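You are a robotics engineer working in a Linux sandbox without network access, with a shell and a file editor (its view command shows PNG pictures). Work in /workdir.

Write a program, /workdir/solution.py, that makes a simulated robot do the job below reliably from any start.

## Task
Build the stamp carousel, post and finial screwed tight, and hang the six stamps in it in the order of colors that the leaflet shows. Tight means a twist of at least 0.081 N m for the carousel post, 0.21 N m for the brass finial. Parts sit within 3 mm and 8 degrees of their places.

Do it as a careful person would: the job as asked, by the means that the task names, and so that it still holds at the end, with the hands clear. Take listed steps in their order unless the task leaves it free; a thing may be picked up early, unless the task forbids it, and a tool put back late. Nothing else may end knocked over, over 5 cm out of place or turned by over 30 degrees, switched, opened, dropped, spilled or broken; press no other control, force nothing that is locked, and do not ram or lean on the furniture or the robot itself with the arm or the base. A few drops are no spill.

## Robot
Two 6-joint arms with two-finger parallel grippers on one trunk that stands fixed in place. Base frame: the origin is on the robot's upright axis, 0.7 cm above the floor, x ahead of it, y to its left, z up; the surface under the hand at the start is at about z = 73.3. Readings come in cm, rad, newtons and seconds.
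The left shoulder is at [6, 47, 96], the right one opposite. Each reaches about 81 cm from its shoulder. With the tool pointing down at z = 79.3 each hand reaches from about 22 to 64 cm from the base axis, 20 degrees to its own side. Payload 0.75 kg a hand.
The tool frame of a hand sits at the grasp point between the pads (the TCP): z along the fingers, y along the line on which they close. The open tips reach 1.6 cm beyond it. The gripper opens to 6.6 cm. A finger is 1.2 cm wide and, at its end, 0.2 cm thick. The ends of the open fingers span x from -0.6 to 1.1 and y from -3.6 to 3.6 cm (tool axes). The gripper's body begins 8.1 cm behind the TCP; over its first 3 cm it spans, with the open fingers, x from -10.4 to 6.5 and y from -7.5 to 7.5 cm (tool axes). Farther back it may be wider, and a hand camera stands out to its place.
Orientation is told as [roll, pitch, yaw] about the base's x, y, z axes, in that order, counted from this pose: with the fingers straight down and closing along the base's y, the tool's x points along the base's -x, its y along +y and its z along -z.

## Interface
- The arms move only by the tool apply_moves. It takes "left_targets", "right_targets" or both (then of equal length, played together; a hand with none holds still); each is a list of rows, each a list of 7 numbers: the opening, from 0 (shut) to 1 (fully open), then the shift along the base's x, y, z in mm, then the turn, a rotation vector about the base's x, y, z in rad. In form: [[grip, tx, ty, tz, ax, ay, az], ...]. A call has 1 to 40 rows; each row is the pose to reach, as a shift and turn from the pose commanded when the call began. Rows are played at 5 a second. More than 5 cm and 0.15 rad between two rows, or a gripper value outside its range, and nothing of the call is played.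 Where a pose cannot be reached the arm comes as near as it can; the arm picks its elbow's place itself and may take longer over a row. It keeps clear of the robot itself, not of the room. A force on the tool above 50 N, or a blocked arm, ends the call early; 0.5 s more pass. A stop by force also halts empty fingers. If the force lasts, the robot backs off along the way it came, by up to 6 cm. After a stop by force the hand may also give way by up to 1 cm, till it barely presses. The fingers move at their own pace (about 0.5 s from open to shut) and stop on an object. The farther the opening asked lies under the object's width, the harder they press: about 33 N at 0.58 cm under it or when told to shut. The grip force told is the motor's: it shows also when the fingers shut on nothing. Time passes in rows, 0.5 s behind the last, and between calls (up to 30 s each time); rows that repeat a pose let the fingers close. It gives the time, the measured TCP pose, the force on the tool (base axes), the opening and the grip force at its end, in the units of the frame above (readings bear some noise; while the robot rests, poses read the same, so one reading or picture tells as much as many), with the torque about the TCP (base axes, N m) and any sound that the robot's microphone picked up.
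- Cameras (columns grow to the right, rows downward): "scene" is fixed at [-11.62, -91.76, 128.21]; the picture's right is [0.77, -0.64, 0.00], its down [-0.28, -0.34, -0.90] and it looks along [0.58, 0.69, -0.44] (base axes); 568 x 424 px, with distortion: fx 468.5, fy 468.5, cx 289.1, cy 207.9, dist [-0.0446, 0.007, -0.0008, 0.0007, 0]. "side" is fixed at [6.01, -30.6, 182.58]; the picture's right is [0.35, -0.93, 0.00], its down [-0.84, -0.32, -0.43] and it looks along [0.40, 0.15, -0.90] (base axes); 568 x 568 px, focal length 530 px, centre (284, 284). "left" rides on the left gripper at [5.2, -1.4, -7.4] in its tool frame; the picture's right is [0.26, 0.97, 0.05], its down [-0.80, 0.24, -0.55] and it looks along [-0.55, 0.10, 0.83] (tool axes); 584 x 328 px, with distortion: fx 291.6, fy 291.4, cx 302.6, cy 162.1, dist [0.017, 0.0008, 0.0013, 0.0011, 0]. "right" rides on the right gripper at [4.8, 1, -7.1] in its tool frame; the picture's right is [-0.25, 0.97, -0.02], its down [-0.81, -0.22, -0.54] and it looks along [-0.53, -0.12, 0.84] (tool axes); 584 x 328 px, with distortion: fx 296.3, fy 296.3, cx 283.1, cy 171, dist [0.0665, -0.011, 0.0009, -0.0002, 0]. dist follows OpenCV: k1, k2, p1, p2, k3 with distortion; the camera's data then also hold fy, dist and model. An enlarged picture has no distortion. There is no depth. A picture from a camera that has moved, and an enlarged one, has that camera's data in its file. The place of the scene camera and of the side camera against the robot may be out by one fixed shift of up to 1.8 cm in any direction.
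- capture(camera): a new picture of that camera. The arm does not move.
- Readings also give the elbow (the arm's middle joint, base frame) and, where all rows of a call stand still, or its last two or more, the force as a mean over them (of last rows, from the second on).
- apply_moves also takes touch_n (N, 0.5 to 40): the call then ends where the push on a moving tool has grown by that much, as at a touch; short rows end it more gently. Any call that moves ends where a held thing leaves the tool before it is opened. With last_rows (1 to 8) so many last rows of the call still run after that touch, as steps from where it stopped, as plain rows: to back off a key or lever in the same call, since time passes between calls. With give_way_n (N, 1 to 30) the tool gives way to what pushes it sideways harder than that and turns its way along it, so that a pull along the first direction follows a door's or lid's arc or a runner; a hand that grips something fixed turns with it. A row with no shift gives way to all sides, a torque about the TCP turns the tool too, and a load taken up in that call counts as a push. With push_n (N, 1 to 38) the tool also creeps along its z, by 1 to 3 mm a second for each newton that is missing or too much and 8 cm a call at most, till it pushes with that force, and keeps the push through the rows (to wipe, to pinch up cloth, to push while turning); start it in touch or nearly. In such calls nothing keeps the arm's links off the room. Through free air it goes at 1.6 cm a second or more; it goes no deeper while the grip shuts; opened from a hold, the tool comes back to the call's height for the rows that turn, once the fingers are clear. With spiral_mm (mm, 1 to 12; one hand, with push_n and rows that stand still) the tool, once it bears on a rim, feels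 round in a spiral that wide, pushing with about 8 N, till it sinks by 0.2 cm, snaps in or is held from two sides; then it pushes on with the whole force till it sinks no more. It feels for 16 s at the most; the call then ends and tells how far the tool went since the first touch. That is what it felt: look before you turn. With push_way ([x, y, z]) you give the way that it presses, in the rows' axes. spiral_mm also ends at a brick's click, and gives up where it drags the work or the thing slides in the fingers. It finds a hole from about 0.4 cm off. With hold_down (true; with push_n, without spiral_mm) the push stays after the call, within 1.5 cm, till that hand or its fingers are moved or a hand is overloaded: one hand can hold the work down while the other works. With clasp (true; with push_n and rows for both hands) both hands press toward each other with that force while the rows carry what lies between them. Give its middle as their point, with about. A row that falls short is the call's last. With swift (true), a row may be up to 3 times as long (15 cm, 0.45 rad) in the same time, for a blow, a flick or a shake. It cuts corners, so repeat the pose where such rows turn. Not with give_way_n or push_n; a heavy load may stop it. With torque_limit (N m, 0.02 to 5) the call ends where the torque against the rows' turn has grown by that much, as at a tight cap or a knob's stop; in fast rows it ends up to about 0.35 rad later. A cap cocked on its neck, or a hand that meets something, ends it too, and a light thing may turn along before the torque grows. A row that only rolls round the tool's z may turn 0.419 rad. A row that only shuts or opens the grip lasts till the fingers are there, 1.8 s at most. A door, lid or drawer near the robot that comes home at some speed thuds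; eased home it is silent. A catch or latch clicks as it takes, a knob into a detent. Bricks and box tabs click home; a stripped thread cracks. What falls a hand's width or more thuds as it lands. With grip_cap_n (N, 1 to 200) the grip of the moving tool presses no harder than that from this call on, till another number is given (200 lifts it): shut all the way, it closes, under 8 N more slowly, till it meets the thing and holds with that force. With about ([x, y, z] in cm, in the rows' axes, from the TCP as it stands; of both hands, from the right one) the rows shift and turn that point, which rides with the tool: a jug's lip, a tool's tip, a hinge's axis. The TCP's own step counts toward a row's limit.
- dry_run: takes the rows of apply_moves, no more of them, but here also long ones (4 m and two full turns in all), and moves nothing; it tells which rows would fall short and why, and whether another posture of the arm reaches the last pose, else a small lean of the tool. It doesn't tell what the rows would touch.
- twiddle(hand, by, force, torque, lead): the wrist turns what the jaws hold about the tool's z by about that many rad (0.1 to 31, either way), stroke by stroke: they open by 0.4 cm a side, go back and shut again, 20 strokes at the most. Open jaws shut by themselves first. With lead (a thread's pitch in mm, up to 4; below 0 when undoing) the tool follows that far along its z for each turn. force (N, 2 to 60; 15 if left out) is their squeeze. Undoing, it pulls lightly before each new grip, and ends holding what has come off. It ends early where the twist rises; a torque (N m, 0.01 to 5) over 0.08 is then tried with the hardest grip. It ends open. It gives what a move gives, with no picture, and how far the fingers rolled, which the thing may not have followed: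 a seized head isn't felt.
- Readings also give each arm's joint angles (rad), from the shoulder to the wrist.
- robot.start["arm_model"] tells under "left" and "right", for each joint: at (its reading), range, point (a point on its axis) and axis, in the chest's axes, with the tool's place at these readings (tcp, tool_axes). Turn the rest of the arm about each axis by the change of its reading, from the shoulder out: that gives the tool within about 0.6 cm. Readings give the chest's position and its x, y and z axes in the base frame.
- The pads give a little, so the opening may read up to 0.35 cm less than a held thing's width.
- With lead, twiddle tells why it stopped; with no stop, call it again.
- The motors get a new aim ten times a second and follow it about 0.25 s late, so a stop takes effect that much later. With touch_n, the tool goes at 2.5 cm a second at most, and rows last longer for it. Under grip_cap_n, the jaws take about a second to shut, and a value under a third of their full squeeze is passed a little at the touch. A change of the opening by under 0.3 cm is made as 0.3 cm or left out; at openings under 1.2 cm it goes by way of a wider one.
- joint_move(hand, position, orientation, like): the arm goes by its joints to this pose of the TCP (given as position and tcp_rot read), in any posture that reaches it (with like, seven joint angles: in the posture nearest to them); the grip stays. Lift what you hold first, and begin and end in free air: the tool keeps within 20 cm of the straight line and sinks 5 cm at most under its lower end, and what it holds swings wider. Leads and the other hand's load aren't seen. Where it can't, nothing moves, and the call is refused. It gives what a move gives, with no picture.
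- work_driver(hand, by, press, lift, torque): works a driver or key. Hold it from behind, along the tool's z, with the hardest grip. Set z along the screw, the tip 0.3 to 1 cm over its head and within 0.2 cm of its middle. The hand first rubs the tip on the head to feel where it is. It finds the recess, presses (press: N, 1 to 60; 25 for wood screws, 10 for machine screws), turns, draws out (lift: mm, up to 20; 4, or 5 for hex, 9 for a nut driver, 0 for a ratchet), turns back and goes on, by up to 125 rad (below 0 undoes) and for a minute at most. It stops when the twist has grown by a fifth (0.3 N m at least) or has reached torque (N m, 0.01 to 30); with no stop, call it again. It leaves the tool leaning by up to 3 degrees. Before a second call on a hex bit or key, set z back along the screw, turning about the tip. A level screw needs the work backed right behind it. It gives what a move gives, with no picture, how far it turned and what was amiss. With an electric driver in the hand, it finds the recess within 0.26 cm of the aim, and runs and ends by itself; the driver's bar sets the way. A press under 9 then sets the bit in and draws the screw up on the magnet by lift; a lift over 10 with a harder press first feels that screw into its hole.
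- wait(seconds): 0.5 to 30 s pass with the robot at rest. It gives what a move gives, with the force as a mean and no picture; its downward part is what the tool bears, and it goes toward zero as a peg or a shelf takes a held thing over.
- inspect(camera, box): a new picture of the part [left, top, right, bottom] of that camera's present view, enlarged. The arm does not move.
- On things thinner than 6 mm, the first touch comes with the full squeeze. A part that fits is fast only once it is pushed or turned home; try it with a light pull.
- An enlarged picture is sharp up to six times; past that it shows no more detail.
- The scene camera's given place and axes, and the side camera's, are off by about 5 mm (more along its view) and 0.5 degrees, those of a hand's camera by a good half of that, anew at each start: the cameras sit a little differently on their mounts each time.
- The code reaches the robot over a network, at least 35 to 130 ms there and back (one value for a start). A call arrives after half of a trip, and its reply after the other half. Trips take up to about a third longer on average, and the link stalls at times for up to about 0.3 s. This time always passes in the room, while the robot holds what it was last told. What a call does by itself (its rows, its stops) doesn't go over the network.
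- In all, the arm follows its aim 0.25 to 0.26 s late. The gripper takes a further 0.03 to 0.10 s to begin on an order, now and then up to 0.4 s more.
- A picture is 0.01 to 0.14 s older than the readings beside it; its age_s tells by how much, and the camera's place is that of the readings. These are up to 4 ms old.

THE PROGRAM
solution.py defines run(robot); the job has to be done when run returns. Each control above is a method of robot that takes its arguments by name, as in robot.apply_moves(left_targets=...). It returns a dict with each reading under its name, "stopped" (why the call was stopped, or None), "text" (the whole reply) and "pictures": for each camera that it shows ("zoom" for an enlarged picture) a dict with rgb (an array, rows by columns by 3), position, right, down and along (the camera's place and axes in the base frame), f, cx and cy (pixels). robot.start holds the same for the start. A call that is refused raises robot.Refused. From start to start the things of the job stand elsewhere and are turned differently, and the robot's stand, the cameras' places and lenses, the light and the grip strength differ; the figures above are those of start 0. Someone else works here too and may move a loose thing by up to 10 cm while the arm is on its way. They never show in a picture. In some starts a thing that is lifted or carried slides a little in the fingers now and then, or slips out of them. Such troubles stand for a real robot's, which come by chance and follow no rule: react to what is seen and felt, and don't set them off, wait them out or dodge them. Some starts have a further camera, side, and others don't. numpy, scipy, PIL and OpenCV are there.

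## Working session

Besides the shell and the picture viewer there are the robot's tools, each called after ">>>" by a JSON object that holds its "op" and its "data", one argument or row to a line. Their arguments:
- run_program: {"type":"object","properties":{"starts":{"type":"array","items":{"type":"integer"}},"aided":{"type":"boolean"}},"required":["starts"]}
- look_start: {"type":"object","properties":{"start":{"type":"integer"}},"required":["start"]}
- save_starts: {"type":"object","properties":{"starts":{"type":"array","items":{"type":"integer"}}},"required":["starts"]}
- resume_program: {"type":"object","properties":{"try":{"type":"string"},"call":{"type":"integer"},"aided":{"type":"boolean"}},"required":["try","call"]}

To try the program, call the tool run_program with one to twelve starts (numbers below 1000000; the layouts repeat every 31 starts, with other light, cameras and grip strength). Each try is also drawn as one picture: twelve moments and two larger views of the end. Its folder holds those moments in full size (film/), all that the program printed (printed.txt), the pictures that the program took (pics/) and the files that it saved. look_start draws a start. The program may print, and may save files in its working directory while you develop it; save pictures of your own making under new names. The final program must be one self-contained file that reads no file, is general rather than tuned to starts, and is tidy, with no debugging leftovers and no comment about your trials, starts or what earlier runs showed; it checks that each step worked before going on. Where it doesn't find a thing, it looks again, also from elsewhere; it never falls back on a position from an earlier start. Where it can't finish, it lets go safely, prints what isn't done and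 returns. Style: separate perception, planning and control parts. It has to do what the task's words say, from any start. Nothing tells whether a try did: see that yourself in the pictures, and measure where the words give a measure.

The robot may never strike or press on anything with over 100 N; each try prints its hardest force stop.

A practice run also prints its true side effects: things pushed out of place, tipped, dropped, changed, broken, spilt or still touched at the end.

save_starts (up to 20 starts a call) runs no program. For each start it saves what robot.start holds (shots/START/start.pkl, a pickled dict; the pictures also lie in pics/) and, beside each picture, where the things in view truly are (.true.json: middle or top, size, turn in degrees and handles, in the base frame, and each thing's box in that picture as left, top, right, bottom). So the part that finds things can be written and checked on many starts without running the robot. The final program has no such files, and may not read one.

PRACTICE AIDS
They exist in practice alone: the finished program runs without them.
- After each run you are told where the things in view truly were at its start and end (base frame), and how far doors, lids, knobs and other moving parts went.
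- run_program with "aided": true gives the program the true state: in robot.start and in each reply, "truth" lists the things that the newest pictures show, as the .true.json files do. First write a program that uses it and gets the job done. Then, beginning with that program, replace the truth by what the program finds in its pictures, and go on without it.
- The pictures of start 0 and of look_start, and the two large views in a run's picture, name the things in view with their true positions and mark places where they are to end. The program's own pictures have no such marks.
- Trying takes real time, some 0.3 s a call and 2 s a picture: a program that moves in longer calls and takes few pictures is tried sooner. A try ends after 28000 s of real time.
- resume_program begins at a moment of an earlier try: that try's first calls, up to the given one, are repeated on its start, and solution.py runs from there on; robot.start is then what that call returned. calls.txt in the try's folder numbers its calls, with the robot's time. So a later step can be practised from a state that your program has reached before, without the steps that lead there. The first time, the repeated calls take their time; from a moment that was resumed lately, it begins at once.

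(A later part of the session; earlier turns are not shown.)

```bash
cd /workdir/dev; cat src/00_head.py src/10_geom.py src/15_shapes.py
```

```text
"""Builds the stamp carousel and hangs the six stamps in the leaflet's order of colours.

The file has five parts: geometry, perception, planning, control and the job itself.
Lengths are in cm, angles in rad, poses are 4 x 4 matrices in the base frame.
"""
import collections
import contextlib
import copy
import functools
import itertools

import cv2
import numpy as np
from scipy.ndimage import distance_transform_edt, rotate
from scipy.optimize import least_squares, linear_sum_assignment
from scipy.spatial import ConvexHull, cKDTree
from scipy.spatial.transform import Rotation

SIDES = ("left", "right")
OUTWARD = {"left": 1.0, "right": -1.0}
PARTS = ("foot", "post", "disc", "finial")
COLOURS = ("red", "yellow", "green", "blue", "white", "black")
UP = np.array([0.0, 0.0, 1.0])
FULL_OPENING = 6.6
ALLOWED_SHIFT, ALLOWED_TURN = 0.3, np.radians(8)


class Trouble(Exception):
    """A step did not work out."""


class OutOfReach(Trouble):
    """No arm can take a thing to where it is wanted."""


class OutOfSight(Trouble):
    """An arm has no place from which its camera would see a thing."""


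class Surprise(Trouble):
    """From near by, a thing is seen to lie otherwise than the plan has it."""


# ======================================================================================
# Geometry
# ======================================================================================

def norm(vector):
    return np.linalg.norm(vector, axis=-1)


def unit(vector):
    vector = np.asarray(vector, float)
    return vector / np.maximum(norm(vector), 1e-12)[..., None]


def heading(angle):
    """The level unit vector at this azimuth."""
    return np.array([np.cos(angle), np.sin(angle), 0.0])


def azimuth(vector):
    return np.arctan2(vector[1], vector[0])


def rotation(vector):
    return cv2.Rodrigues(np.asarray(vector, float))[0]


def rotation_vector(matrix):
    return Rotation.from_matrix(matrix[..., :3, :3]).as_rotvec()


def make_pose(position=(0, 0, 0), axes=np.eye(3)):
    pose = np.eye(4)
    pose[:3, :3] = axes[:3, :3]
    pose[:3, 3] = position
    return pose


def inverse(pose):
    return make_pose(-pose[:3, 3] @ pose[:3, :3], pose[:3, :3].T)


def place(pose, points):
    """Points of the pose's own frame, in the frame that the pose is given in."""
    return np.asarray(points, float) @ pose[:3, :3].T + pose[:3, 3]


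def shifted(pose, shift):
    return make_pose(pose[:3, 3] + shift, pose)


def turned(pose, vector, about=None):
    """The pose after a turn by a rotation vector about a point (its own origin if none)."""
    about = pose[:3, 3] if about is None else about
    turn = rotation(vector)
    return make_pose(about + turn @ (pose[:3, 3] - about), turn @ pose[:3, :3])


def turn_onto(direction, goal):
    """The rotation vector of the least turn that lays one direction on another."""
    cross = np.cross(direction, goal)
    return unit(cross) * np.arctan2(norm(cross), np.dot(direction, goal))


def lean(pose, direction=UP):
    """The angle between a pose's z axis and a direction."""
    return np.arccos(np.clip(pose[:3, 2] @ direction, -1, 1))


def upright(position, yaw=0.0):
    return make_pose(position, rotation(UP * yaw))


def tool_axes(yaw, tilt=0.0, roll=0.0):
    """Tool axes: fingers down, then raised by tilt toward the azimuth yaw, then rolled about themselves."""
    return rotation(UP * yaw) @ rotation([0, np.pi - tilt, 0]) @ rotation(UP * roll)


def between(start, goal, shares):
    """Poses on the straight way from start to goal."""
    shares = np.asarray(shares, float)[:, None]
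    poses = np.tile(np.eye(4), (len(shares), 1, 1))
    turn = rotation_vector(goal[:3, :3] @ start[:3, :3].T)
    poses[:, :3, :3] = Rotation.from_rotvec(shares * turn).as_matrix() @ start[:3, :3]
    poses[:, :3, 3] = start[:3, 3] + shares * (goal[:3, 3] - start[:3, 3])
    return poses


def axis_turns(axis, angles):
    """Rotation matrices about the y (1) or z (2) axis for an array of angles."""
    angles = np.asarray(angles, float)
    i, j = (axis + 1) % 3, (axis + 2) % 3
    matrices = np.zeros(angles.shape + (3, 3))
    matrices[..., axis, axis] = 1
    matrices[..., i, i] = matrices[..., j, j] = np.cos(angles)
    matrices[..., j, i] = np.sin(angles)
    matrices[..., i, j] = -matrices[..., j, i]
    return matrices


class Kinematics:
    """One arm: waist, shoulder, elbow and a roll-pitch-roll wrist. Works on arrays of postures, too."""

    JOINTS = [0, 1, 3, 4, 5, 6]

    def __init__(self, model, chest):
        points = np.array(model["point"]) + chest
        self.limits = np.array(model["range"])[self.JOINTS]
        self.mirror = np.sign(model["axis"][0][2])
        self.shoulder = points[1]
        upper = points[3] - points[1]
        self.upper_arm = norm(upper)
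        self.crook = np.arctan2(upper @ heading(self.mirror * model["at"][0]), upper[2]) - model["at"][1]
        self.forearm = norm(points[5] - points[3])
        self.hand = norm(np.array(model["tcp"]) + chest - points[5])

    def _forearm_axes(self, q):
        return axis_turns(2, self.mirror * q[..., 0]) @ axis_turns(1, q[..., 1] + q[..., 2])

    def elbow_and_wrist(self, q):
        upper = axis_turns(2, self.mirror * q[..., 0]) @ axis_turns(1, q[..., 1] + self.crook)
        elbow = self.shoulder + self.upper_arm * upper[..., 2]
        return elbow, elbow + self.forearm * self._forearm_axes(q)[..., 2]

    def forward(self, q):
        q = np.asarray(q, float)
        pose = np.zeros(q.shape[:-1] + (4, 4))
        pose[..., :3, :3] = (self._forearm_axes(q) @ axis_turns(2, self.mirror * q[..., 3])
                             @ axis_turns(1, q[..., 4]) @ axis_turns(2, self.mirror * q[..., 5]))
        pose[..., :3, 3] = self.elbow_and_wrist(q)[1] + self.hand * pose[..., :3, 2]
        pose[..., 3, 3] = 1
        return pose

    def solve(self, pose):
        """Joint angles for a tool pose, with the elbow up and the wrist bent its usual way."""
        wrist = pose[..., :3, 3] - self.hand * pose[..., :3, 2] - self.shoulder
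        a, b, reach = self.upper_arm, self.forearm, norm(wrist)
        bend = np.arccos(np.clip((reach ** 2 - a * a - b * b) / (2 * a * b), -1, 1))
        q = np.zeros(pose.shape[:-2] + (6,))
        q[..., 0] = self.mirror * np.arctan2(wrist[..., 1], wrist[..., 0])
        q[..., 1] = np.arccos(wrist[..., 2] / reach) - np.arctan2(b * np.sin(bend), a + b * np.cos(bend)) - self.crook
        q[..., 2] = bend + self.crook
        rest = np.swapaxes(self._forearm_axes(q), -1, -2) @ pose[..., :3, :3]
        q[..., 3] = self.mirror * np.arctan2(rest[..., 1, 2], rest[..., 0, 2])
        q[..., 4] = np.arccos(np.clip(rest[..., 2, 2], -1, 1))
        q[..., 5] = self.mirror * np.arctan2(rest[..., 2, 1], -rest[..., 2, 0])
        return q

    def slack(self, q):
        """How far a posture is from the joints' ends and from a straight elbow or wrist; negative if too near."""
        room = np.minimum(q - self.limits[:, 0], self.limits[:, 1] - q).min(axis=-1)
        return np.min([room - 0.12, q[..., 2] - self.crook - 0.42, q[..., 4] - 0.25], axis=0)

    def jacobian(self, q, point):
        """Shift of a point of the tool's frame, and turn of the tool, for a small turn of each joint."""
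        here, moved = self.forward(q), self.forward(q + 1e-5 * np.eye(6))
        shift = moved[:, :3, :3] @ point + moved[:, :3, 3] - place(here, point)
        return np.hstack([shift, rotation_vector(moved[:, :3, :3] @ here[:3, :3].T)]).T / 1e-5


# ======================================================================================
# Geometry: the shapes of the parts and of the hand
# ======================================================================================

class Solid:
    """A union of convex pieces, each given by its corners."""

    def __init__(self, pieces):
        planes = [np.unique(ConvexHull(piece).equations.round(4), axis=0) for piece in pieces]
        self.corners = np.vstack(pieces)
        self.planes = np.vstack(planes)
        self.firsts = np.cumsum([0] + [len(own) for own in planes[:-1]])

    def _heights(self, points):
        return points @ self.planes[:, :3].T + self.planes[:, 3]

    def distance(self, points):
        """A lower bound of each point's distance from the solid; negative inside."""
        return np.maximum.reduceat(self._heights(points), self.firsts, axis=-1).min(axis=-1)

    def hides(self, eye, points, margin):
        """Whether the solid, grown by the margin, lies between the eye and each point."""
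        here, there = self._heights(points) - margin, self._heights(eye) - margin
        crossing = here / np.where(here == there, 1.0, here - there)
        enters = np.where(here > 0, np.where(there < 0, crossing, 2.0), 0.0)
        leaves = np.where((here <= 0) & (there > 0), crossing, 1.0)
        return (np.maximum.reduceat(enters, self.firsts, axis=-1)
                < np.minimum.reduceat(leaves, self.firsts, axis=-1)).any(axis=-1)


def box(xs, ys, zs):
    return np.array(list(itertools.product(xs, ys, zs)), float)


@functools.lru_cache(maxsize=None)
def hand_solid(opening):
    """The gripper in its tool frame."""
    sections = [(1.62, -0.15, 0.9, 0.0, 0.2), (-3.1, -2.2, 2.05, 0.5, 2.6),
                (-4.5, -2.85, 2.95, 0.65, 2.85), (-7.2, -2.1, 2.1, 0.8, 2.85)]
    fingers = [np.vstack([box((x0, x1), side * (opening / 2 + np.array([y0, y1])), [z])
                          for z, x0, x1, y0, y1 in run])
               for side in (-1, 1) for run in (sections[:2], sections[1:])]
    wrist = np.vstack([box((-4.7, 4.7), (-2, 2), (-21, -12.5)), box((-2, 2), (-4.7, 4.7), (-21, -12.5))])
    return Solid(fingers + [box((-1.9, 1.9), (-7.6, 7.6), (-9.7, -7.2)), box((-4, 2.5), (-3, 3), (-13, -8.4)),
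                            box((-10.8, -4), (-2.5, 2.5), (-13.8, -9.4)), wrist])


HAND_CAMERA = Solid([box((2, 6.7), (-2.6, 2.6), (-9.4, -6.8))])


def circle(count):
    angles = np.arange(count) * 2 * np.pi / count
    return np.column_stack([np.cos(angles), np.sin(angles)])


def loft(outline, profile):
    """Rings of points: an outline, scaled and raised by each (factor, height) of the profile."""
    return np.array([[(factor * x, factor * y, z) for x, y in outline] for factor, z in profile])


def lathe(*profile):
    return loft(circle(72 if max(radius for radius, _ in profile) > 3 else 36), profile)


def slab(length, width, low, high):
    return loft(np.array([(1, 1), (-1, 1), (-1, -1), (1, -1)]) * [length / 2, width / 2], [(1, low), (1, high)])


class Shape:
    """A part at its usual size, about its z axis with its underside at z = 0. `faint` pieces show few edges."""

    def __init__(self, *plain, faint=()):
        lofts, edges = [*plain, *faint], []
        for rings in lofts:
            onward = np.roll(rings, -1, axis=1)
            walls = unit(np.cross((onward - rings)[:-1], np.diff(rings, axis=0)))
            cap = np.tile(UP, (1, rings.shape[1], 1))
            faces = np.vstack([-cap, walls, cap])
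            edges += [np.stack([rings, onward, faces[:-1], faces[1:]], axis=2),
                      np.stack([rings[:-1], rings[1:], np.roll(walls, 1, axis=1), walls], axis=2)]
        self.starts, self.ends, *self.faces = np.vstack([own.reshape(-1, 4, 3) for own in edges]).swapaxes(0, 1)
        self.plain = np.arange(len(self.starts)) < sum(own[..., 0, 0].size for own in edges[:2 * len(plain)])
        self.sharp = np.sum(self.faces[0] * self.faces[1], axis=1) < 0.5
        coarse = [rings[:, ::3 if rings.shape[1] > 4 else 1] for rings in lofts if len(rings) > 1]
        self.solid = Solid([rings.reshape(-1, 3) for rings in coarse])
        self.height = self.starts[:, 2].max()
        self.radius = norm(self.starts[:, :2]).max()
        dense = np.vstack([self.starts + share * (self.ends - self.starts) for share in np.linspace(0, 1, 16)])
        self.skin = dense[np.unique(np.round(dense / 0.7), axis=0, return_index=True)[1]]

    def edges_seen(self, eye):
        """The starts and ends of the edges that face the eye, and which of them are on the outline."""
        one, other = (np.sum((eye - self.starts) * faces, axis=1) > 0 for faces in self.faces)
        seen = (one != other) | (one & self.sharp)
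        return self.starts[seen], self.ends[seen], ((one != other) & self.plain)[seen]


BOARD_THICKNESS = 0.6
SEAT_RADIUS, DISC_RADIUS, PLATE_TOP, HUB_TOP = 5.2, 6.8, 0.4, 1.6
BOSS_TOP, POST_SHOULDER, BLOCK_TOP, KNOB_UNDERSIDE, KNOB_MIDDLE = 2.3, 10.5, 1.68, 4.3, 5.4


def disc_outline():
    half = [(SEAT_RADIUS + 0.76 * np.cos(a), 0.76 * np.sin(a)) for a in np.radians([167, 141, 115, 89, 52])]
    half += [(6.2, 0.6)] + [DISC_RADIUS * heading(a)[:2] for a in np.radians([8, 14, 20, 27])]
    sector = np.vstack([np.array(half[::-1]) * [1, -1], half])
    return np.vstack([sector @ rotation(UP * k * np.pi / 3)[:2, :2].T for k in range(6)])


KNOB = lathe((1.1, KNOB_UNDERSIDE), (1.25, 4.6), (1.25, 5.75), (0.97, 6.4), (0.48, 6.7))
SHAPES = {
    "foot": Shape(lathe((6.25, 0), (6.2, 0.75), (5.0, 1.3), (1.5, 1.6)), lathe((1.38, 1.6), (1.2, BOSS_TOP)),
                  lathe((0.4, BOSS_TOP), (0.4, 2.9), (0.29, 3.1))),
    "post": Shape(lathe((0.9, 0), (0.9, POST_SHOULDER - 0.08), (0.82, POST_SHOULDER)),
                  lathe((0.4, POST_SHOULDER), (0.4, 12.6), (0.29, 12.8)), lathe((0.42, 0))),
    "disc": Shape(loft(disc_outline(), [(1, 0), (1, PLATE_TOP)]), lathe((1.3, PLATE_TOP), (1.3, HUB_TOP)),
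                  lathe((0.43, HUB_TOP)), lathe((0.43, 0))),
    "finial": Shape(lathe((0.9, 0), (0.9, 0.3)), lathe((1.38, 0.3), (1.38, 1.45), (1.12, 1.75), (0.2, 2.0)),
                    lathe((1.38, 1.45)), lathe((0.42, 0))),
    "stamp": Shape(slab(4.36, 1.96, 0.32, BLOCK_TOP), lathe((0.5, 2.2), (0.5, KNOB_UNDERSIDE)), KNOB,
                   faint=[slab(4.2, 1.8, 0, 0.3), slab(3.9, 2.0, 0.45, 1.55), lathe((0.8, 1.7), (0.5, 2.2))]),
    "knob": Shape(KNOB),
    "leaflet": Shape(loft([(-15, 0), (-5.3, -16.7), (15, 0)], [(1, z) for z in np.linspace(0, 42, 22)])),
}


class Thing:
    """A shape with a name, a size and a pose."""

    def __init__(self, name, scale=1.0, pose=None):
        self.name, self.scale, self.pose = name, scale, pose
        self.kind = "stamp" if name in COLOURS else name
        self.shape = SHAPES[self.kind]

    def __str__(self):
        return f"the {self.name} stamp" if self.kind == "stamp" else f"the {self.name}"

    def at(self, pose):
        return Thing(self.name, self.scale, pose)

    def points(self, own):
        return place(self.pose, np.asarray(own) * self.scale)

    def own(self, points):
        return place(inverse(self.pose), points) / self.scale

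    def level(self, height):
        """The point of its axis at this height of the shape."""
        return self.points(UP * height)

    @property
    def middle(self):
        return self.level(self.shape.height / 2)

    @property
    def skin(self):
        return self.points(self.shape.skin)

    @property
    def reach(self):
        return self.scale * np.hypot(self.shape.radius, self.shape.height / 2)

    def hides(self, eye, points, margin):
        return self.shape.solid.hides(self.own(eye), self.own(points), margin)

    def depth_in(self, other):
        axis = np.linspace(self.level(0), self.level(self.shape.height), 13)
        return -other.shape.solid.distance(other.own(np.vstack([self.skin, axis]))).min()

    def overlaps(self, other):
        return max(self.depth_in(other), other.depth_in(self)) > 0.55
```

```bash
cd /workdir/dev; cat src/42_viewpoints.py src/44_transfers.py
```

```text
# ======================================================================================
# Planning: where to look from
# ======================================================================================

def polar_posture(arm, inward, radius, tilt):
    """A posture high over the table, swung `inward` degrees toward the other arm."""
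    yaw = -OUTWARD[arm.side] * np.radians(inward)
    return arm.kinematics.solve(make_pose(arm.kinematics.shoulder + radius * heading(yaw) + 8 * UP,
                                          tool_axes(yaw, tilt)))


def rest_posture(arm):
    return polar_posture(arm, -5, 26, 0.1)


def survey_postures(arm, attempt):
    """Postures from which the camera sees the arm's side of the table; other ones for each attempt."""
    swing, pull = ((0, 0), (10, 2), (-10, -2))[attempt % 3]
    return ([polar_posture(arm, inward + swing, 21.5 + pull, -0.3) for inward in (-12, 18, 48)]
            + [polar_posture(arm, inward + swing, 31 + pull, -0.2) for inward in (60, 40, 14, -12)]
            + [polar_posture(arm, inward + swing, 46 - 2 * abs(pull), -0.25) for inward in (0, 20, 40, 60)])


def leaflet_postures(arm, attempt, count=10):
    """Postures, as unlike as can be, from which the camera looks across the table; other ones for each attempt."""
    dice = np.random.default_rng(attempt)
    spot = np.array([70.0, (0, -20, 20)[attempt % 3], arm.kinematics.shoulder[2] - 9])
    eyes = dice.uniform([22, -8, 100], [44, 35, 120], (2000, 3)) * [1, OUTWARD[arm.side], 1]
    along = unit(spot + dice.uniform(-4, 4, eyes.shape) - eyes)
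    right = unit(np.cross(UP, along))
    cameras = np.tile(np.eye(4), (len(eyes), 1, 1))
    cameras[:, :3, 3] = eyes
    cameras[:, :3, :3] = (np.dstack([right, np.cross(along, right), along])
                          @ axis_turns(2, dice.uniform(-1.6, 1.6, len(eyes))) @ rotation([-0.12, 0, 0]))
    tools = cameras @ inverse(arm.mount)
    postures = arm.kinematics.solve(tools)
    lowest = (tools[:, 2, :3] @ hand_solid(FULL_OPENING).corners.T).min(axis=1) + tools[:, 2, 3]
    postures = postures[(arm.kinematics.slack(postures) > 0.05) & (postures[:, 4] > 0.3)
                        & (lowest > arm.kinematics.shoulder[2]) & (tools[:, 0, 3] < spot[0] - 20)]
    chosen = [rest_posture(arm)]
    for _ in range(count):
        gaps = norm((postures[:, None] - np.array(chosen)) * [2, 1, 1, 1, 1, 1]).min(axis=1)
        chosen.append(postures[gaps.argmax()])
    for k in range(1, count):
        chosen[k:] = sorted(chosen[k:], key=lambda posture, last=chosen[k - 1]: norm(posture - last))
    return chosen[1:]


# ======================================================================================
# Planning: grasps, places to put things down, and the carousel's site
# ======================================================================================

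Grip = collections.namedtuple("Grip", "height depth width most_tilt swing")
GRIPS = {"foot": Grip(2.8, 0.5, 0.8, 0, 0.0), "post": Grip(7.3, 0.5, 1.8, 135, 0.3),
         "disc": Grip(1.3, 0.6, 2.6, 45, 0.3), "finial": Grip(0.95, 0.65, 2.76, 135, 0.06),
         "stamp": Grip(KNOB_MIDDLE, 0.75, 2.5, 135, 0.3)}
TIPS, PAD_MIDDLE, FINGER_ROOM, HOVER = 1.6, 0.38, 1.5, 6.0

Screw = collections.namedtuple("Screw", "first_tips tips off_axis turns grip_force tight")
SCREWS = {"post": Screw(8.5, 6.5, 0.0, 4.25, 22, 0.081), "finial": Screw(0.3, 0.3, 0.12, 5.4, 15, 0.21)}


def opening_for(thing, tight=False):
    return GRIPS[thing.kind].width * thing.scale + FINGER_ROOM * (0.65 if tight else 1)


def slipped(thing, tool):
    """Poses into which a thing may have slid or swung between the fingers."""
    swing = tool[:3, 1] * (tool[:3, 1] @ turn_onto(thing.pose[:3, 2], UP))
    shares = np.linspace(0, 1, 1 + int(norm(swing) / 0.2))[1:]
    return ([shifted(thing.pose, -down * UP) for down in (0.35, 0.7)]
            + [turned(thing.pose, share * swing, thing.level(GRIPS[thing.kind].height)) for share in shares])


def stud_grasps(foot, way):
    """Tool poses in the foot's frame, just over the boss, with one finger behind the stud and one ahead on a way."""
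    depth, across, poses = GRIPS["foot"].depth, azimuth(way @ foot.pose[:3, :3]) + np.pi / 2, []
    for tilt, skew in itertools.product(np.radians(np.arange(-56, 57, 8)), (0.0, -0.35, 0.35)):
        height = BOSS_TOP * foot.scale + 0.2 + depth * (np.cos(tilt) + abs(np.sin(tilt)))
        poses += yawed(make_pose(height * UP, tool_axes(across + skew, tilt))
                       @ inverse(make_pose([PAD_MIDDLE, 0, TIPS - depth])), 2)
    return np.array(poses)


def grasps_of(thing, shallow=False):
    """Tool poses in the thing's frame: the fingers close across its axis and are tilted against it by any angle."""
    grip, poses = GRIPS[thing.kind], []
    depth = 0.4 if shallow else grip.depth
    for tilt in np.radians(np.arange(-grip.most_tilt, grip.most_tilt + 1, 11.25)):
        height = grip.height * thing.scale + max(0, depth * np.cos(tilt) + 0.45 * abs(np.sin(tilt)) - grip.depth)
        pad = [PAD_MIDDLE, 0, TIPS - depth]
        if tilt == 0 and thing.kind in SCREWS:
            height, pad = SCREWS[thing.kind].first_tips * thing.scale, [SCREWS[thing.kind].off_axis, 0, TIPS]
        poses += yawed(make_pose(height * UP, tool_axes(0, tilt)) @ inverse(make_pose(pad)), 48 if shallow else 24)
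    return np.array(poses)


def backed(pose, distance):
    """A tool pose drawn back along the fingers."""
    return pose @ make_pose(-distance * UP)


def way_back(scene, arm):
    """The shift by which open fingers leave a thing: back along them, or more steeply to keep off loose things."""
    tool, kinematics = arm.pose, arm.kinematics
    loose = [thing.skin for thing in scene.others(*scene.mounted) if norm(thing.skin - tool[:3, 3]).min() > 2.0]
    planner = Planner(kinematics, np.vstack([np.zeros((0, 3)), *loose]), -np.inf, arm.opening)
    upward = UP - tool[2, 1] * tool[:3, 1]
    ways = {rise: HOVER * unit(rise * upward - tool[:3, 2]) for rise in (0.0, 0.4, 0.9, 2.5)}

    def worth(rise):
        postures = kinematics.solve(np.array([shifted(tool, share * ways[rise]) for share in np.linspace(0.2, 1, 5)]))
        if rise and kinematics.slack(postures).min() < 0:
            return -np.inf
        return min(1.5, *map(planner.clearance, postures)) - 0.1 * rise

    return ways[max(ways, key=worth)]


def pointing_down(kinematics, point, roll):
    """The pose of the tool that points straight down at a point with the wrist rolled by this much."""
    posture = kinematics.solve(make_pose(point, tool_axes(0)))
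    return kinematics.forward(np.r_[posture[:5], roll * kinematics.mirror])


def effort(kinematics, postures):
    """How awkward postures are; infinite where they are no good."""
    slack = kinematics.slack(postures)
    return np.where(slack > 0, 0.15 / (abs(slack) + 0.08) + 0.3 * postures[..., 3] ** 2 + 0.04 * postures[..., 5] ** 2,
                    np.inf)


def poor_view(arm, grasps):
    """The cost of grasps in which the camera sees a thing end on, so that its top hides the rest."""
    return 4 * np.maximum(0, 0.4 - np.arccos(grasps[:, 2, :3] @ unit(arm.mount[:3, 3])))


def bad_record(arm, tools):
    """The cost of tool poses like those that the present step has tried before."""
    return sum(1.5 * (norm((tools - tried)[:, :3, 3]) < 3) * (norm(rotation_vector(inverse(tried) @ tools)) < 0.5)
               for tried in arm.tried)


class Berth:
    """A pose of a thing, and what it costs each arm to take it there or to bring it there with each grasp.

    The thing comes and goes by `shifts`. Costs are hopeful until they have been checked against the obstacles.
    The hand should keep `leeway` from loose things, as the thing may sit in the fingers otherwise than planned.
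    """

    def __init__(self, transfer, pose, shifts, fee=0.0, leeway=0.0):
        self.transfer, self.pose, self.leeway = transfer, pose, leeway
        self.floor = min(transfer.thing.at(pose).skin[:, 2].min(), transfer.scene.table + 0.7)
        tools = pose @ transfer.grasps
        ways = np.array([tools, backed(tools, HOVER / 2), backed(tools, HOVER)]
                        + [make_pose(shift) @ tools for shift in shifts])
        self.postures = np.array([arm.kinematics.solve(ways) for arm in transfer.arms])
        lowest = (tools[:, 2, :3] @ hand_solid(transfer.opening).corners.T).min(axis=1) + tools[:, 2, 3]
        self.costs = np.array([effort(arm.kinematics, own).max(axis=0) + poor_view(arm, transfer.grasps)
                               + bad_record(arm, tools) for arm, own in zip(transfer.arms, self.postures)])
        self.costs += np.where(lowest > self.floor + (-0.15 if transfer.tight else 0.1),
                               fee + 1.5 * (1 + tools[:, 2, 2]) + 3 * np.maximum(0, self.floor + 0.1 - lowest), np.inf)
        self.checked = np.zeros(self.costs.shape, bool)

    def check(self, choice):
        """Adds the cost of a tight squeeze for one arm and grasp. Returns whether that had been done before."""
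        if self.checked[choice]:
            return True
        transfer, (arm, grasp) = self.transfer, choice
        kinematics, gaps = transfer.arms[arm].kinematics, []
        for posture in self.postures[arm, :, grasp]:
            apart = norm(transfer.carousel - place(kinematics.forward(posture), TIPS * UP)) > 3.0
            obstacles = np.vstack([transfer.loose, transfer.carousel[apart]])
            gaps.append(Planner(kinematics, obstacles, self.floor, transfer.opening).clearance(posture))
            if gaps[-1] < 0.3:
                break
        self.costs[choice] += 2 * max(0, 1.4 - min(gaps)) ** 2 if min(gaps) >= 0.3 else np.inf
        if 0.3 <= min(gaps) < self.leeway:
            planner = Planner(kinematics, transfer.loose, -np.inf, transfer.opening)
            self.costs[choice] += 0.3 * max(0, self.leeway - min(map(planner.clearance, self.postures[arm, :, grasp])))
        self.checked[choice] = True
        return False


Hop = collections.namedtuple("Hop", "cost name side grasp opening goal final")
NO_HOP = Hop(np.inf, None, None, None, None, None, False)


class Transfer:
    """Plans how a thing gets to a goal: with which arm and grasp, and whether it is put down for a new grip.

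    A `tight` transfer makes do with a narrow opening and the very tips of the fingers.
    """

    LIFT = [5 * UP]
    REGRASP_FEE, PARKING_LEEWAY = 2.0, 3.5

    def __init__(self, scene, arms, thing, grasps=None, ignored=(), tight=False):
        self.scene, self.arms, self.thing, self.tight = scene, arms, thing, tight
        self.grasps = grasps_of(thing, tight) if grasps is None else grasps
        self.opening = round(opening_for(thing, tight), 1)
        self.loose = scene.obstacles(thing.name, *scene.mounted, *ignored)
        self.carousel = np.vstack([np.zeros((0, 3))]
                                  + [scene.things[name].skin for name in scene.mounted if name != thing.name])

    def first_hop(self, poses, shifts):
        """The first hop of the cheapest way to one of these poses; it may be one that takes another thing aside."""
        hop = self._cheapest(poses, shifts)
        loose = self.scene.others(self.thing.name, "leaflet", *self.scene.mounted)
        neighbours = sorted((other for other in loose if self.scene.slot_of(other) is None),
                            key=lambda other: norm(other.middle - self.thing.middle))[:3]
        for blockers in [*itertools.combinations(neighbours, 1), *itertools.combinations(neighbours, 2)]:
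            if hop.cost < np.inf:
                break
            freed = Transfer(self.scene, self.arms, self.thing, ignored=[other.name for other in blockers])
            wanted = freed._cheapest(poses, shifts)
            if wanted.cost < np.inf:
                aside = Transfer(self.scene, self.arms, blockers[0])
                taken = np.vstack([place(pose @ wanted.grasp, hand_solid(self.opening).corners)
                                   for pose in (self.thing.pose, wanted.goal)] + [blockers[0].skin])
                hop = aside._direct([Berth(aside, blockers[0].pose, self.LIFT)], aside._parks(aside._rest(), taken))
        if hop.cost == np.inf:
            hop = Transfer(self.scene, self.arms, self.thing, tight=True)._cheapest(poses, shifts)
        if hop.cost == np.inf:
            raise OutOfReach(f"there is no way to take {self.thing} to its place")
        return hop

    def best_grasp(self, shifts):
        """The hop for taking hold of the thing where it is."""
        hop = self._direct([], [Berth(self, self.thing.pose, shifts)])
        if hop.cost == np.inf:
            raise OutOfReach(f"there is no way to take hold of {self.thing}")
        return hop

    def parking_pose(self):
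        """Where to put down the thing that is in the hand, well away from the carousel."""
        shunned = self.scene.things["foot"].points(lathe((14, 0))[0])
        rests = [np.eye(4)] + ([lying(self.thing)] if self.thing.kind != "disc" else [])
        for finger_room, rest in itertools.product((0 * UP, 1.6 * UP), rests):
            hop = self._direct([], self._parks(shifted(rest, finger_room), shunned))
            if hop.cost < np.inf:
                return shifted(hop.goal, -finger_room)
        raise Trouble(f"there is no place to put {self.thing} down")

    def _rest(self):
        return lying(self.thing) if lean(self.thing.pose) > 1 else np.eye(4)

    def _cheapest(self, poses, shifts):
        straight = (self.grasps[:, 2, 2] < -0.999) | (self.thing.kind not in SCREWS)
        goals = [Berth(self, pose, shifts, np.where(straight, 0, np.inf)) for pose in poses]
        start = Berth(self, self.thing.pose, self.LIFT)
        hop = self._direct([start], goals)
        if hop.cost > self.REGRASP_FEE + 2:
            standing = self._parks(np.eye(4))
            hop = min(hop, self._by_way_of(start, standing, goals), key=lambda own: own.cost)
            if hop.cost == np.inf and lean(self.thing.pose) > 1:
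                hop = min(self._direct([start], standing), self._by_way_of(start, self._parks(self._rest()), standing),
                          key=lambda own: own.cost)
        return hop._replace(final=any(hop.goal is pose for pose in poses))

    def _parks(self, rest, shunned=np.zeros((0, 3))):
        """Berths on flat ground, well away from everything else."""
        scene, radius = self.scene, norm(self.thing.at(rest).skin[:, :2]).max()
        spots, rooms = scene.spots[scene.room > radius + 1.5], scene.room[scene.room > radius + 1.5]
        gaps = cKDTree(np.vstack([self.loose, self.carousel, shunned])[:, :2]).query(spots[:, :2])[0] - radius
        reaches = np.min([norm((spots - arm.kinematics.shoulder)[:, :2]) for arm in self.arms], axis=0)
        fees = (0.005 * (norm(spots - self.thing.middle) + norm(spots - scene.things["foot"].middle))
                + 0.1 * np.maximum(0, 7 - gaps) + 0.1 * np.maximum(0, 6 - rooms) + 0.1 * scene.peril(spots)
                + 0.02 * np.maximum(0, abs(reaches - 42) - 8) + np.where(gaps < 2, np.inf, 0))
        parks = []
        while len(parks) < 100 and np.isfinite(fees).any():
            best = fees.argmin()
            parks += [Berth(self, shifted(pose, spots[best]), self.LIFT, fees[best], self.PARKING_LEEWAY)
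                      for pose in yawed(rest, 8)]
            fees[norm(spots - spots[best]) < 7] = np.inf
        return parks

    def _hop(self, cost, choice, berth):
        arm, grasp = choice
        return Hop(cost, self.thing.name, self.arms[arm].side, self.grasps[grasp], self.opening, berth.pose, False)

    def _direct(self, starts, goals):
        while goals:
            costs = np.array([goal.costs for goal in goals]) + sum(start.costs for start in starts)
            number, *choice = np.unravel_index(costs.argmin(), costs.shape)
            if costs.min() == np.inf:
                break
            if all(berth.check(tuple(choice)) for berth in [*starts, goals[number]]):
                return self._hop(costs.min(), choice, goals[number])
        return NO_HOP

    def _by_way_of(self, start, parks, goals):
        while parks:
            middle, ends = np.array([park.costs for park in parks]), np.array([goal.costs for goal in goals])
            there, onward = middle + start.costs, middle + ends.min(axis=0)
            costs = there.min(axis=(1, 2)) + onward.min(axis=(1, 2)) + self.REGRASP_FEE
            best = costs.argmin()
            if costs[best] == np.inf:
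                break
            first, second = (np.unravel_index(own[best].argmin(), start.costs.shape) for own in (there, onward))
            goal = min(goals, key=lambda berth, choice=second: berth.costs[choice])
            if start.check(first) and goal.check(second) and parks[best].check(first) and parks[best].check(second):
                return self._hop(costs[best], first, parks[best])
        return NO_HOP


def building_site(scene, arms):
    """Where the foot is to stand: one arm must reach it from straight above, and the stamps must get to it.

    The foot is slid there, so the way has to be over bare table.
    """
    foot, here = scene.things["foot"], scene.things["foot"].level(0)
    radius = foot.shape.radius * foot.scale

    def nearest(point):
        return min((arm.kinematics for arm in arms), key=lambda own: norm(own.shoulder - point))

    builder = nearest(scene.things["post"].middle)
    hanger = nearest(np.mean([scene.things[name].middle for name in COLOURS], axis=0))
    bare = scene.room * (scene.spots[:, 2] < scene.table + BOARD_THICKNESS / 2)
    things, spots = cKDTree(scene.obstacles("foot")[:, :2]), cKDTree(scene.spots[:, :2])
    sites = np.vstack([here, scene.spots[bare > radius + 1.0]])
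    tools = np.array([pointing_down(builder, site + (16.5 * foot.scale + HOVER + 0.5) * UP, 0.0) for site in sites])
    costs = (effort(builder, builder.solve(tools)) + 0.01 * norm(sites - here) + 0.8 * (norm(sites - here) > 0)
             + 0.02 * np.maximum(0, norm((sites - builder.shoulder)[:, :2]) - 47) ** 2
             + 0.015 * np.maximum(0, norm((sites - hanger.shoulder)[:, :2]) - 56) ** 2
             + 0.04 * np.maximum(0, radius + 8 - things.query(sites[:, :2])[0]) ** 2
             + 0.1 * np.maximum(0, radius + 5 - bare[spots.query(sites[:, :2])[1]]) ** 2)
    for site in sites[np.argsort(costs)[:np.isfinite(costs).sum()]]:
        way = np.linspace(here, site, 20)[:, :2]
        room = np.minimum(bare[spots.query(way)[1]] + 0.5, things.query(way)[0] - 0.5)
        if room.min() >= min(radius + 0.5, room[0] - 0.3):
            return site
    raise Trouble("there is no free place for the carousel within reach")


def all_round(point):
    """Upright poses at a point, for a thing whose turn about its axis is free."""
    return [shifted(pose, point) for pose in yawed(np.eye(4), 12)]
```

```bash
cd /workdir/dev; cat src/50_arm.py src/55_hand.py
```

```text
# ======================================================================================
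# Control: one arm
# ======================================================================================

class Link:
    """The line to the robot; keeps the newest readings."""

    def __init__(self, robot):
        self.robot = robot
        self.readings = robot.start

    def call(self, name, **arguments):
        try:
            reply = getattr(self.robot, name)(**arguments)
        except self.robot.Refused as refusal:
            raise Trouble(f"{name} was refused: {refusal}") from refusal
        if "clock" in reply:
            self.readings = reply
        return reply


class Arm:
    """Moves one arm in true coordinates, allowing for the sag and the friction of its joints.

    `aim` is what the motors were last told; `lead` is how far each joint's aim is into its band of friction.
    """

    SAG = np.array([0, 18.5, 9, 45, 20, 0]) / 1000          # rad for each unit of gravity's torque
    BAND = np.array([2.8, 6.5, 3, 2, 3, 3.2]) / 1000        # rad by which a moving joint trails
    LOADED_BAND = np.array([0, 9.5, 6, 9, 6, 0]) / 1000     # more of that for each unit of torque
    SOFTNESS = np.array([6, 7.1, 4, 18, 9, 50]) / 1000      # rad by which a joint gives way to 1 N m
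    MAX_ROWS = 40

    def __init__(self, link, side):
        start = link.readings
        self.link, self.side = link, side
        self.kinematics = Kinematics(start["arm_model"][side], np.round(start["chest position"], 1))
        self.errors = ArmErrors(self.kinematics)
        at = np.array(start["arm_model"][side]["at"])[Kinematics.JOINTS]
        self.mount = inverse(self.kinematics.forward(at)) @ stated_pose(start["pictures"][side])
        self.grip = 1.0
        self.lead = np.zeros(6)
        self.aim = self.posture + self._give(self.posture)[0]
        self.free_moves = 0
        self.tried = []

    def read(self, name):
        return np.array(self.link.readings[f"{self.side}_{name}"])

    @property
    def motors(self):
        return self.read("joint angles")[Kinematics.JOINTS]

    @property
    def opening(self):
        return float(self.read("gripper_width"))

    @property
    def pose_as_read(self):
        axes = Rotation.from_euler("xyz", self.read("tcp_rot")).as_matrix() @ tool_axes(0.0)
        return make_pose(self.read("position"), axes)

    @property
    def pose(self):
        true, read = self.kinematics.forward(np.array([self.motors + self.errors.joints, self.motors]))
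        return true @ inverse(read) @ self.pose_as_read

    @property
    def posture(self):
        return self.kinematics.solve(self.pose)

    @property
    def target(self):
        """The posture that the arm would now have if it touched nothing."""
        posture = self.aim + self.errors.joints - self.lead
        return posture - self._give(posture)[0]

    def _give(self, posture):
        """Each joint's sag and its band of friction in a posture."""
        postures = posture + 1e-5 * np.eye(7, 6)
        (elbow, wrist), tool = self.kinematics.elbow_and_wrist(postures), self.kinematics.forward(postures)
        energy = (0.3 * elbow[:, 2] + 0.7 * wrist[:, 2]) / 30 + 0.15 * tool[:, 2, 2] - 0.015 * tool[:, 2, 0]
        torque = (energy[:6] - energy[6]) / 1e-5
        return self.SAG * torque, self.BAND + self.LOADED_BAND * abs(torque)

    def _strain(self):
        """How far each joint's aim is ahead of the middle of its band, going by the motors' torques."""
        jacobian = self.kinematics.jacobian(self.posture, -UP * self.kinematics.hand)
        torques = np.r_[self.read("ft_force") / 100, self.read("moment")] @ jacobian
        return 0.3 * self._give(self.posture)[1] * np.eye(6)[1] - self.SOFTNESS * torques

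    def pause(self):
        self.link.call("wait", seconds=0.5)

    def look(self):
        """A picture, taken once the arm has come to rest."""
        self.pause()
        return self._view(self.link.call("capture", camera=self.side)["pictures"][self.side])

    def _view(self, picture):
        return View(picture, self.errors, self.motors, self.mount, self.opening)

    def _send(self, aims, **options):
        """Plays joint aims as rows. Returns why the robot ended them early, or None."""
        for first in range(0, len(aims), self.MAX_ROWS):
            chunk = aims[first:first + self.MAX_ROWS]
            start = self.kinematics.forward(self.aim)
            rows = [[self.grip, *(goal - start)[:3, 3] * 10, *rotation_vector(goal @ inverse(start))]
                    for goal in self.kinematics.forward(chunk)]
            reply = self.link.call("apply_moves", **{f"{self.side}_targets": np.array(rows).tolist()}, **options)
            reason = reply["stopped"] or next((key for key in reply if "out of reach" in key), None)
            if reason:
                sag, band = self._give(self.posture)
                self.aim = self.posture - self.errors.joints + sag + self._strain()
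                self.lead, self.free_moves = np.clip(self._strain(), -band, band), 0
                return reason
            for aim in chunk:
                band = self._give(aim)[1]
                self.aim, self.lead = aim, np.clip(self.lead + aim - self.aim, -band, band)
        return None

    def play(self, postures, **options):
        """Runs through postures, a row for each. Returns why the robot ended early, or None."""
        before, lead, aims = self.target, self.lead, [self.aim]
        for posture in postures:
            sag, band = self._give(posture)
            lead = lead + np.clip(abs(posture - before) / 0.002, 0, 1) * (band * np.sign(posture - before) - lead)
            aim, before = posture + sag + lead - self.errors.joints, posture
            a, b = self.kinematics.forward([aims[-1], aim])
            count = int(max(norm((b - a)[:3, 3]) / 4.7, norm(rotation_vector(inverse(a) @ b)) / 0.14)) + 1
            aims += list(np.linspace(aims[-1], aim, count + 1)[1:])
        return self._send(aims[1:], **options)

    def sweep(self, postures, pace=1.0, touching=False, **options):
        """Runs through a dense chain of postures, easing in and out. Returns why it ended early, or None."""
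        chain = np.vstack([self.target, postures])
        poses = self.kinematics.forward(chain)
        turns = norm(rotation_vector(poses[1:, :3, :3] @ np.swapaxes(poses[:-1, :3, :3], 1, 2)))
        steps = np.max([norm(np.diff(poses[:, :3, 3], axis=0)) / 3.0, turns / 0.115,
                        abs(np.diff(chain, axis=0)).max(axis=1) / 0.18], axis=0) / pace
        way = np.r_[0, np.cumsum(steps + 1e-9)]
        count = int(np.ceil(way[-1])) + 2
        speeds = np.minimum(1, np.minimum(np.arange(count) + 1, np.arange(count, 0, -1)) / 3)
        stations = way[-1] * np.cumsum(speeds) / speeds.sum()
        reason = self.play(np.column_stack([np.interp(stations, way, joint) for joint in chain.T]), **options)
        if not reason and not touching:
            self.free_moves += 1
            self.aim = self.aim + (self.posture - self.target) / min(self.free_moves, 8)
        return reason

    def glide(self, goal, pace=0.5, **options):
        """Moves the tool straight to a pose. Returns why it ended early, or None."""
        poses = between(self.kinematics.forward(self.target), goal, np.linspace(0, 1, 13)[1:])
        return self.sweep(self.kinematics.solve(poses), pace, **options)

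    def settle(self, goal, point=np.zeros(3), level=0.11, height=0.25, angle=0.017):
        """Corrects, with as few joints as will do, until a point of the tool frame is this near to its goal."""
        limits = np.array([level, level, height, angle, angle, 2 * angle])
        for _ in range(8):
            pose, posture = self.pose, self.posture
            error = np.r_[place(goal, point) - place(pose, point), rotation_vector(goal @ inverse(pose))] / limits
            if max(norm(error[:2]), abs(error[2]), norm(error[3:5]), abs(error[5])) < 1:
                return True
            for joints in ([0, 0, 0, 1, 1, 1], [1, 0, 1, 1, 1, 1], [1] * 6):
                jacobian = self.kinematics.jacobian(posture, point) / limits[:, None] * joints
                step = np.linalg.solve(jacobian.T @ jacobian + 100 * np.eye(6), jacobian.T @ error)
                if norm(error - jacobian @ step) < 0.85:
                    break
            slack = self._give(posture)[1] * np.sign(step) - self.lead
            step = 0.85 * step + 0.85 * slack * np.clip(abs(step) / 0.004, 0, 1)
            if self._send(np.linspace(self.aim, self.aim + step, 4 + int(abs(step).sum() / 0.1))[1:]):
                break
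        return False

    def roll(self, angle, step=0.4, **options):
        """Turns the tool about its own axis alone. Returns why it ended early, or None."""
        goal = self.aim + np.eye(6)[5] * angle * self.kinematics.mirror
        return self._send(np.linspace(self.aim, goal, 2 + int(abs(angle) / step))[1:], **options)

    def bear(self, force):
        """Leans straight down on what the tool touches, with about this many newtons; 0 eases off."""
        band = self._give(self.posture)[1]
        wanted = -force * self.SOFTNESS * self.kinematics.jacobian(self.posture, np.zeros(3))[2] / 100
        wanted[1] += np.sign(force) * band[1]
        self.lead[1:3] = np.clip(self._strain(), -band, band)[1:3]
        return self._send(np.linspace(self.aim, self.aim + (wanted - self._strain()) * [0, 1, 1, 0, 0, 0], 5)[1:])

    def twist(self, count=1):
        """The mean of some readings of the torque against a clockwise roll."""
        moments = [self.read("moment")]
        for _ in range(count - 1):
            self.pause()
            moments.append(self.read("moment"))
        return -np.mean(moments, axis=0) @ self.pose_as_read[:3, 2]

    def set_grip(self, opening, **options):
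        """Asks for an opening in cm; the arm stands still."""
        self.grip = float(np.clip(opening / FULL_OPENING, 0, 1))
        return self._send([self.aim] * 3, **options)


# ======================================================================================
# Control: taking, carrying and putting down
# ======================================================================================

class Hand:
    """One arm at work in the scene. `load` is what it holds, posed in the tool's frame."""

    def __init__(self, arm):
        self.arm = arm
        self.scene = self.partner = self.load = self.view = None

    @property
    def held(self):
        return self.load.at(self.arm.pose @ self.load.pose)

    @property
    def empty(self):
        return self.arm.opening < 0.4

    def require(self, reason):
        """Raises if the robot ended a move early."""
        if reason:
            raise Trouble(f"the {self.arm.side} arm stopped: {reason}")

    def planner(self):
        other = self.partner.arm
        obstacles = np.vstack([self.scene.obstacles(), hand_points(other.kinematics, other.posture)])
        return Planner(self.arm.kinematics, obstacles, self.scene.table + BOARD_THICKNESS, self.arm.opening, self.load)

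    def go(self, posture):
        """Takes a free way to a posture."""
        way = self.planner().route(self.arm.posture, posture)
        if way is None or self.arm.kinematics.slack(posture) < -0.1:
            raise Trouble(f"the {self.arm.side} arm has no free way")
        self.require(self.arm.sweep(way, 0.7 if self.load else 1.0))

    def travel(self, tool):
        """Takes a free way to a tool pose, once the other arm has made room."""
        self.partner.rest()
        self.go(self.arm.kinematics.solve(tool))

    def rest(self):
        if norm(self.arm.posture - rest_posture(self.arm)) > 0.1:
            self.go(rest_posture(self.arm))

    def move(self, tool, pace=0.5, touching=False, lag=1.2):
        """Goes straight to a tool pose; unless it may touch something, it has to get there but for a lag."""
        self.require(self.arm.glide(tool, pace, touching=touching))
        self.require(not touching and norm((tool - self.arm.pose)[:3, 3]) > lag and "something is in its way")

    def open(self, width):
        if abs(self.arm.grip * FULL_OPENING - width) > 0.1:
            self.require(self.arm.set_grip(width))

    def tool_for(self, pose):
        """The tool's pose that puts the load at a pose."""
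        return pose @ inverse(self.load.pose)

    def carry(self, pose, pace=0.3, touching=False):
        self.move(self.tool_for(pose), pace, touching)

    def align(self, pose, height=0.0, level=0.06):
        """Brings the point of the load's axis at this height finely to where the pose has it."""
        self.arm.settle(self.tool_for(pose), self.load.level(height), level, 0.15)

    def grips(self, thing):
        return -0.6 < self.arm.opening - GRIPS[thing.kind].width * thing.scale < 0.35

    def look(self, slip=0.15):
        """Takes a picture, and sees in it how the load now sits in the fingers."""
        view = self.view = self.arm.look()
        if self.load:
            if not self.grips(self.load):
                raise Trouble(f"{self.load} is not in the fingers")
            spread = np.array([slip, 0.08, slip, 0.015, GRIPS[self.load.kind].swing * slip, 0.25 * slip, 0])
            guess = self.load.at(view.tool @ self.load.pose)
            fit = refit(guess, [view], spread, self.scene.others(), view.tool, slipped(guess, view.tool))
            if not fit.convincing:
                raise Trouble(f"{self.load} is not seen in the fingers")
            self.load, view.carried = fit.thing.at(inverse(view.tool) @ fit.thing.pose), [fit.thing]
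        return view

    def look_from(self, tools, worth):
        """Takes a picture from the free one of some tool poses whose view is worth most, and more than nothing."""
        self.partner.rest()
        planner = self.planner()
        tools = [tool for tool in tools if planner.allows(self.arm.kinematics.solve(tool), 1.5)]
        worths = [worth(self.view.imagined(tool, self.arm.opening)) for tool in tools]
        if max(worths, default=0) <= 0:
            raise OutOfSight(f"the {self.arm.side} arm has no good place to look from")
        self.travel(tools[np.argmax(worths)])
        return self.look(0.3)

    def look_at(self, name, tool):
        """Takes a picture from a place near a tool pose where the fingers and the load hide little of a thing."""
        thing, others, steps = self.scene.things[name], self.scene.others(name), np.linspace(-12, 12, 9)

        def worth(view):
            share = share_in_sight(view, thing, others)
            return ((share > 0.06) + min(share, 0.55) - 0.015 * norm((view.tool - tool)[:3, 3])
                    - 0.02 * bool(self.load) * self.scene.peril(view.tool[:3, 3]))

        return self.look_from([shifted(tool, shift) for shift in box(steps, steps, (3, 6, 10, 14))], worth)

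    def shut_on(self, thing, force=200):
        self.require(self.arm.set_grip(0.0, grip_cap_n=force))
        if not self.grips(thing):
            raise Trouble(f"the fingers missed {thing}")

    def seize(self, name):
        """Shuts the fingers on a thing that lies between them; from now on it is the load."""
        self.shut_on(self.scene.things[name])
        thing = self.scene.take(name)
        self.load = thing.at(inverse(self.arm.pose) @ thing.pose)
        self.load.pose[1, 3] -= self.load.level(GRIPS[thing.kind].height)[1]

    def approach(self, hop):
        """Brings the open fingers round a thing, looking at it twice on the way. Returns the pictures."""
        planned, views = self.scene.things[hop.name].pose, []

        def tool_as_seen(level, height):
            views.append(self.look())
            thing = self.scene.measure(hop.name, views, freedom(level, height, 0.03 * (lean(planned) > 0.01), 0.05))
            if lean(thing.pose, planned[:3, 2]) > 0.3:
                raise Surprise(f"{thing} leans otherwise than it seemed to")
            return thing.pose @ hop.grasp

        self.arm.tried.append(planned @ hop.grasp)
        self.open(hop.opening)
        self.travel(backed(planned @ hop.grasp, HOVER))
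        tool = tool_as_seen(0.5, 0.15)
        self.move(backed(tool, HOVER / 2))
        self.move(tool, 0.3)
        self.arm.settle(tool_as_seen(0.2, 0.2), TIPS * UP, 0.1, 0.12)
        return views

    def pick(self, hop):
        """Grips a thing and lifts it; it goes back if it is held fast or is then not seen in the fingers."""
        self.approach(hop)
        self.seize(hop.name)
        down = self.arm.pose
        try:
            self.move(shifted(down, Transfer.LIFT[0]), 0.3, lag=0.8)
            self.look(0.3)
        except Trouble:
            if not self.empty:
                self.set_on_ground(down)
            raise
        self._trim_camera()

    def _trim_camera(self):
        """The fingers hold the load right between them; if the picture says otherwise, the camera's seat is out."""
        correction = np.array([0, -0.7, 0]) * np.clip(self.load.level(GRIPS[self.load.kind].height), -0.2, 0.2)
        self.arm.errors.values[6:9] += correction @ self.arm.mount[:3, :3]
        self.load.pose = shifted(self.load.pose, correction)

    def let_go(self):
        thing = self.scene.put(self.held)
        self.load = None
        self.open(opening_for(thing))

    def back_off(self):
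        way = way_back(self.scene, self.arm)
        self.move(shifted(self.arm.pose, way / 2), 0.3, touching=True)
        self.move(shifted(self.arm.pose, way / 2))

    def set_on_ground(self, tool):
        """Lowers the load step by step until the ground bears it or the tool is just past a pose, and lets go."""
        start, goal = self.arm.pose, shifted(tool, -0.4 * UP)
        for pose in between(start, goal, np.linspace(0, 1, 2 + int(norm((goal - start)[:3, 3]) / 0.7))[1:]):
            self.move(pose, 0.15, touching=True)
            if self.arm.pose[2, 3] > pose[2, 3] + 0.4:
                break
        self.require(self.arm.bear(0))
        self.let_go()

    def put_down(self, pose):
        self.travel(self.tool_for(shifted(pose, Transfer.LIFT[0])))
        with contextlib.suppress(Trouble):
            self.look(0.3)
            self.carry(shifted(pose, 1.4 * UP))
            self.align(shifted(pose, 0.9 * UP), level=0.3)
        self.set_on_ground(self.tool_for(pose))
        self.back_off()

    def slide_foot(self, hop, site):
        """Takes the heavy foot by its stud, right over the boss, and draws it along; eases it where it sticks."""
        self.approach(hop)
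        foot = self.scene.things["foot"]
        self.move(shifted(self.arm.pose, -0.55 * UP), 0.1, touching=True)
        self.shut_on(foot)
        self.require(self.arm.bear(0))
        start, way, lift = self.arm.pose, (site - foot.level(0)) * [1, 1, 0], 0.05
        for length in np.linspace(0, norm(way) + 0.8, 2 + int(norm(way) / 1.5))[1:]:
            goal = shifted(start, length * unit(way) + lift * UP)
            self.move(goal, 0.3, touching=True)
            lag = norm((goal - self.arm.pose)[:2, 3])
            lift += 0.3 * (lag > 2.2)
            if lag > 4.5:
                break
        self.move(make_pose(self.arm.pose[:3, 3], start), 0.15, touching=True)
        self.open(hop.opening)
        self.scene.put(foot.at(shifted(foot.pose, (self.arm.pose - start)[:3, 3] * [1, 1, 0])))
        self.back_off()
        self.scene.measure_carousel([self.look()], 0.6)

    def withdraw(self):
        """Gets clear of the work, and puts down what is still in the fingers unless that is fast."""
        self.arm.pause()
        if self.empty:
            self.load = None
        here = self.arm.pose
        if self.load and self.planner().clearance(self.arm.posture) < 1.5:
            self.move(shifted(here, 1.5 * UP), 0.2, touching=True)
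            if self.arm.pose[2, 3] < here[2, 3] + 0.7:
                self.set_on_ground(here)
            else:
                self.move(shifted(here, 4 * UP), 0.3, touching=True)
        if self.load:
            self.put_down(Transfer(self.scene, [self.arm], self.held, inverse(self.load.pose)[None]).parking_pose())
        elif self.planner().clearance(self.arm.posture) < 1.5:
            if self.arm.grip == 0:
                self.open(self.arm.opening + FINGER_ROOM)
            self.back_off()
        self.rest()
```

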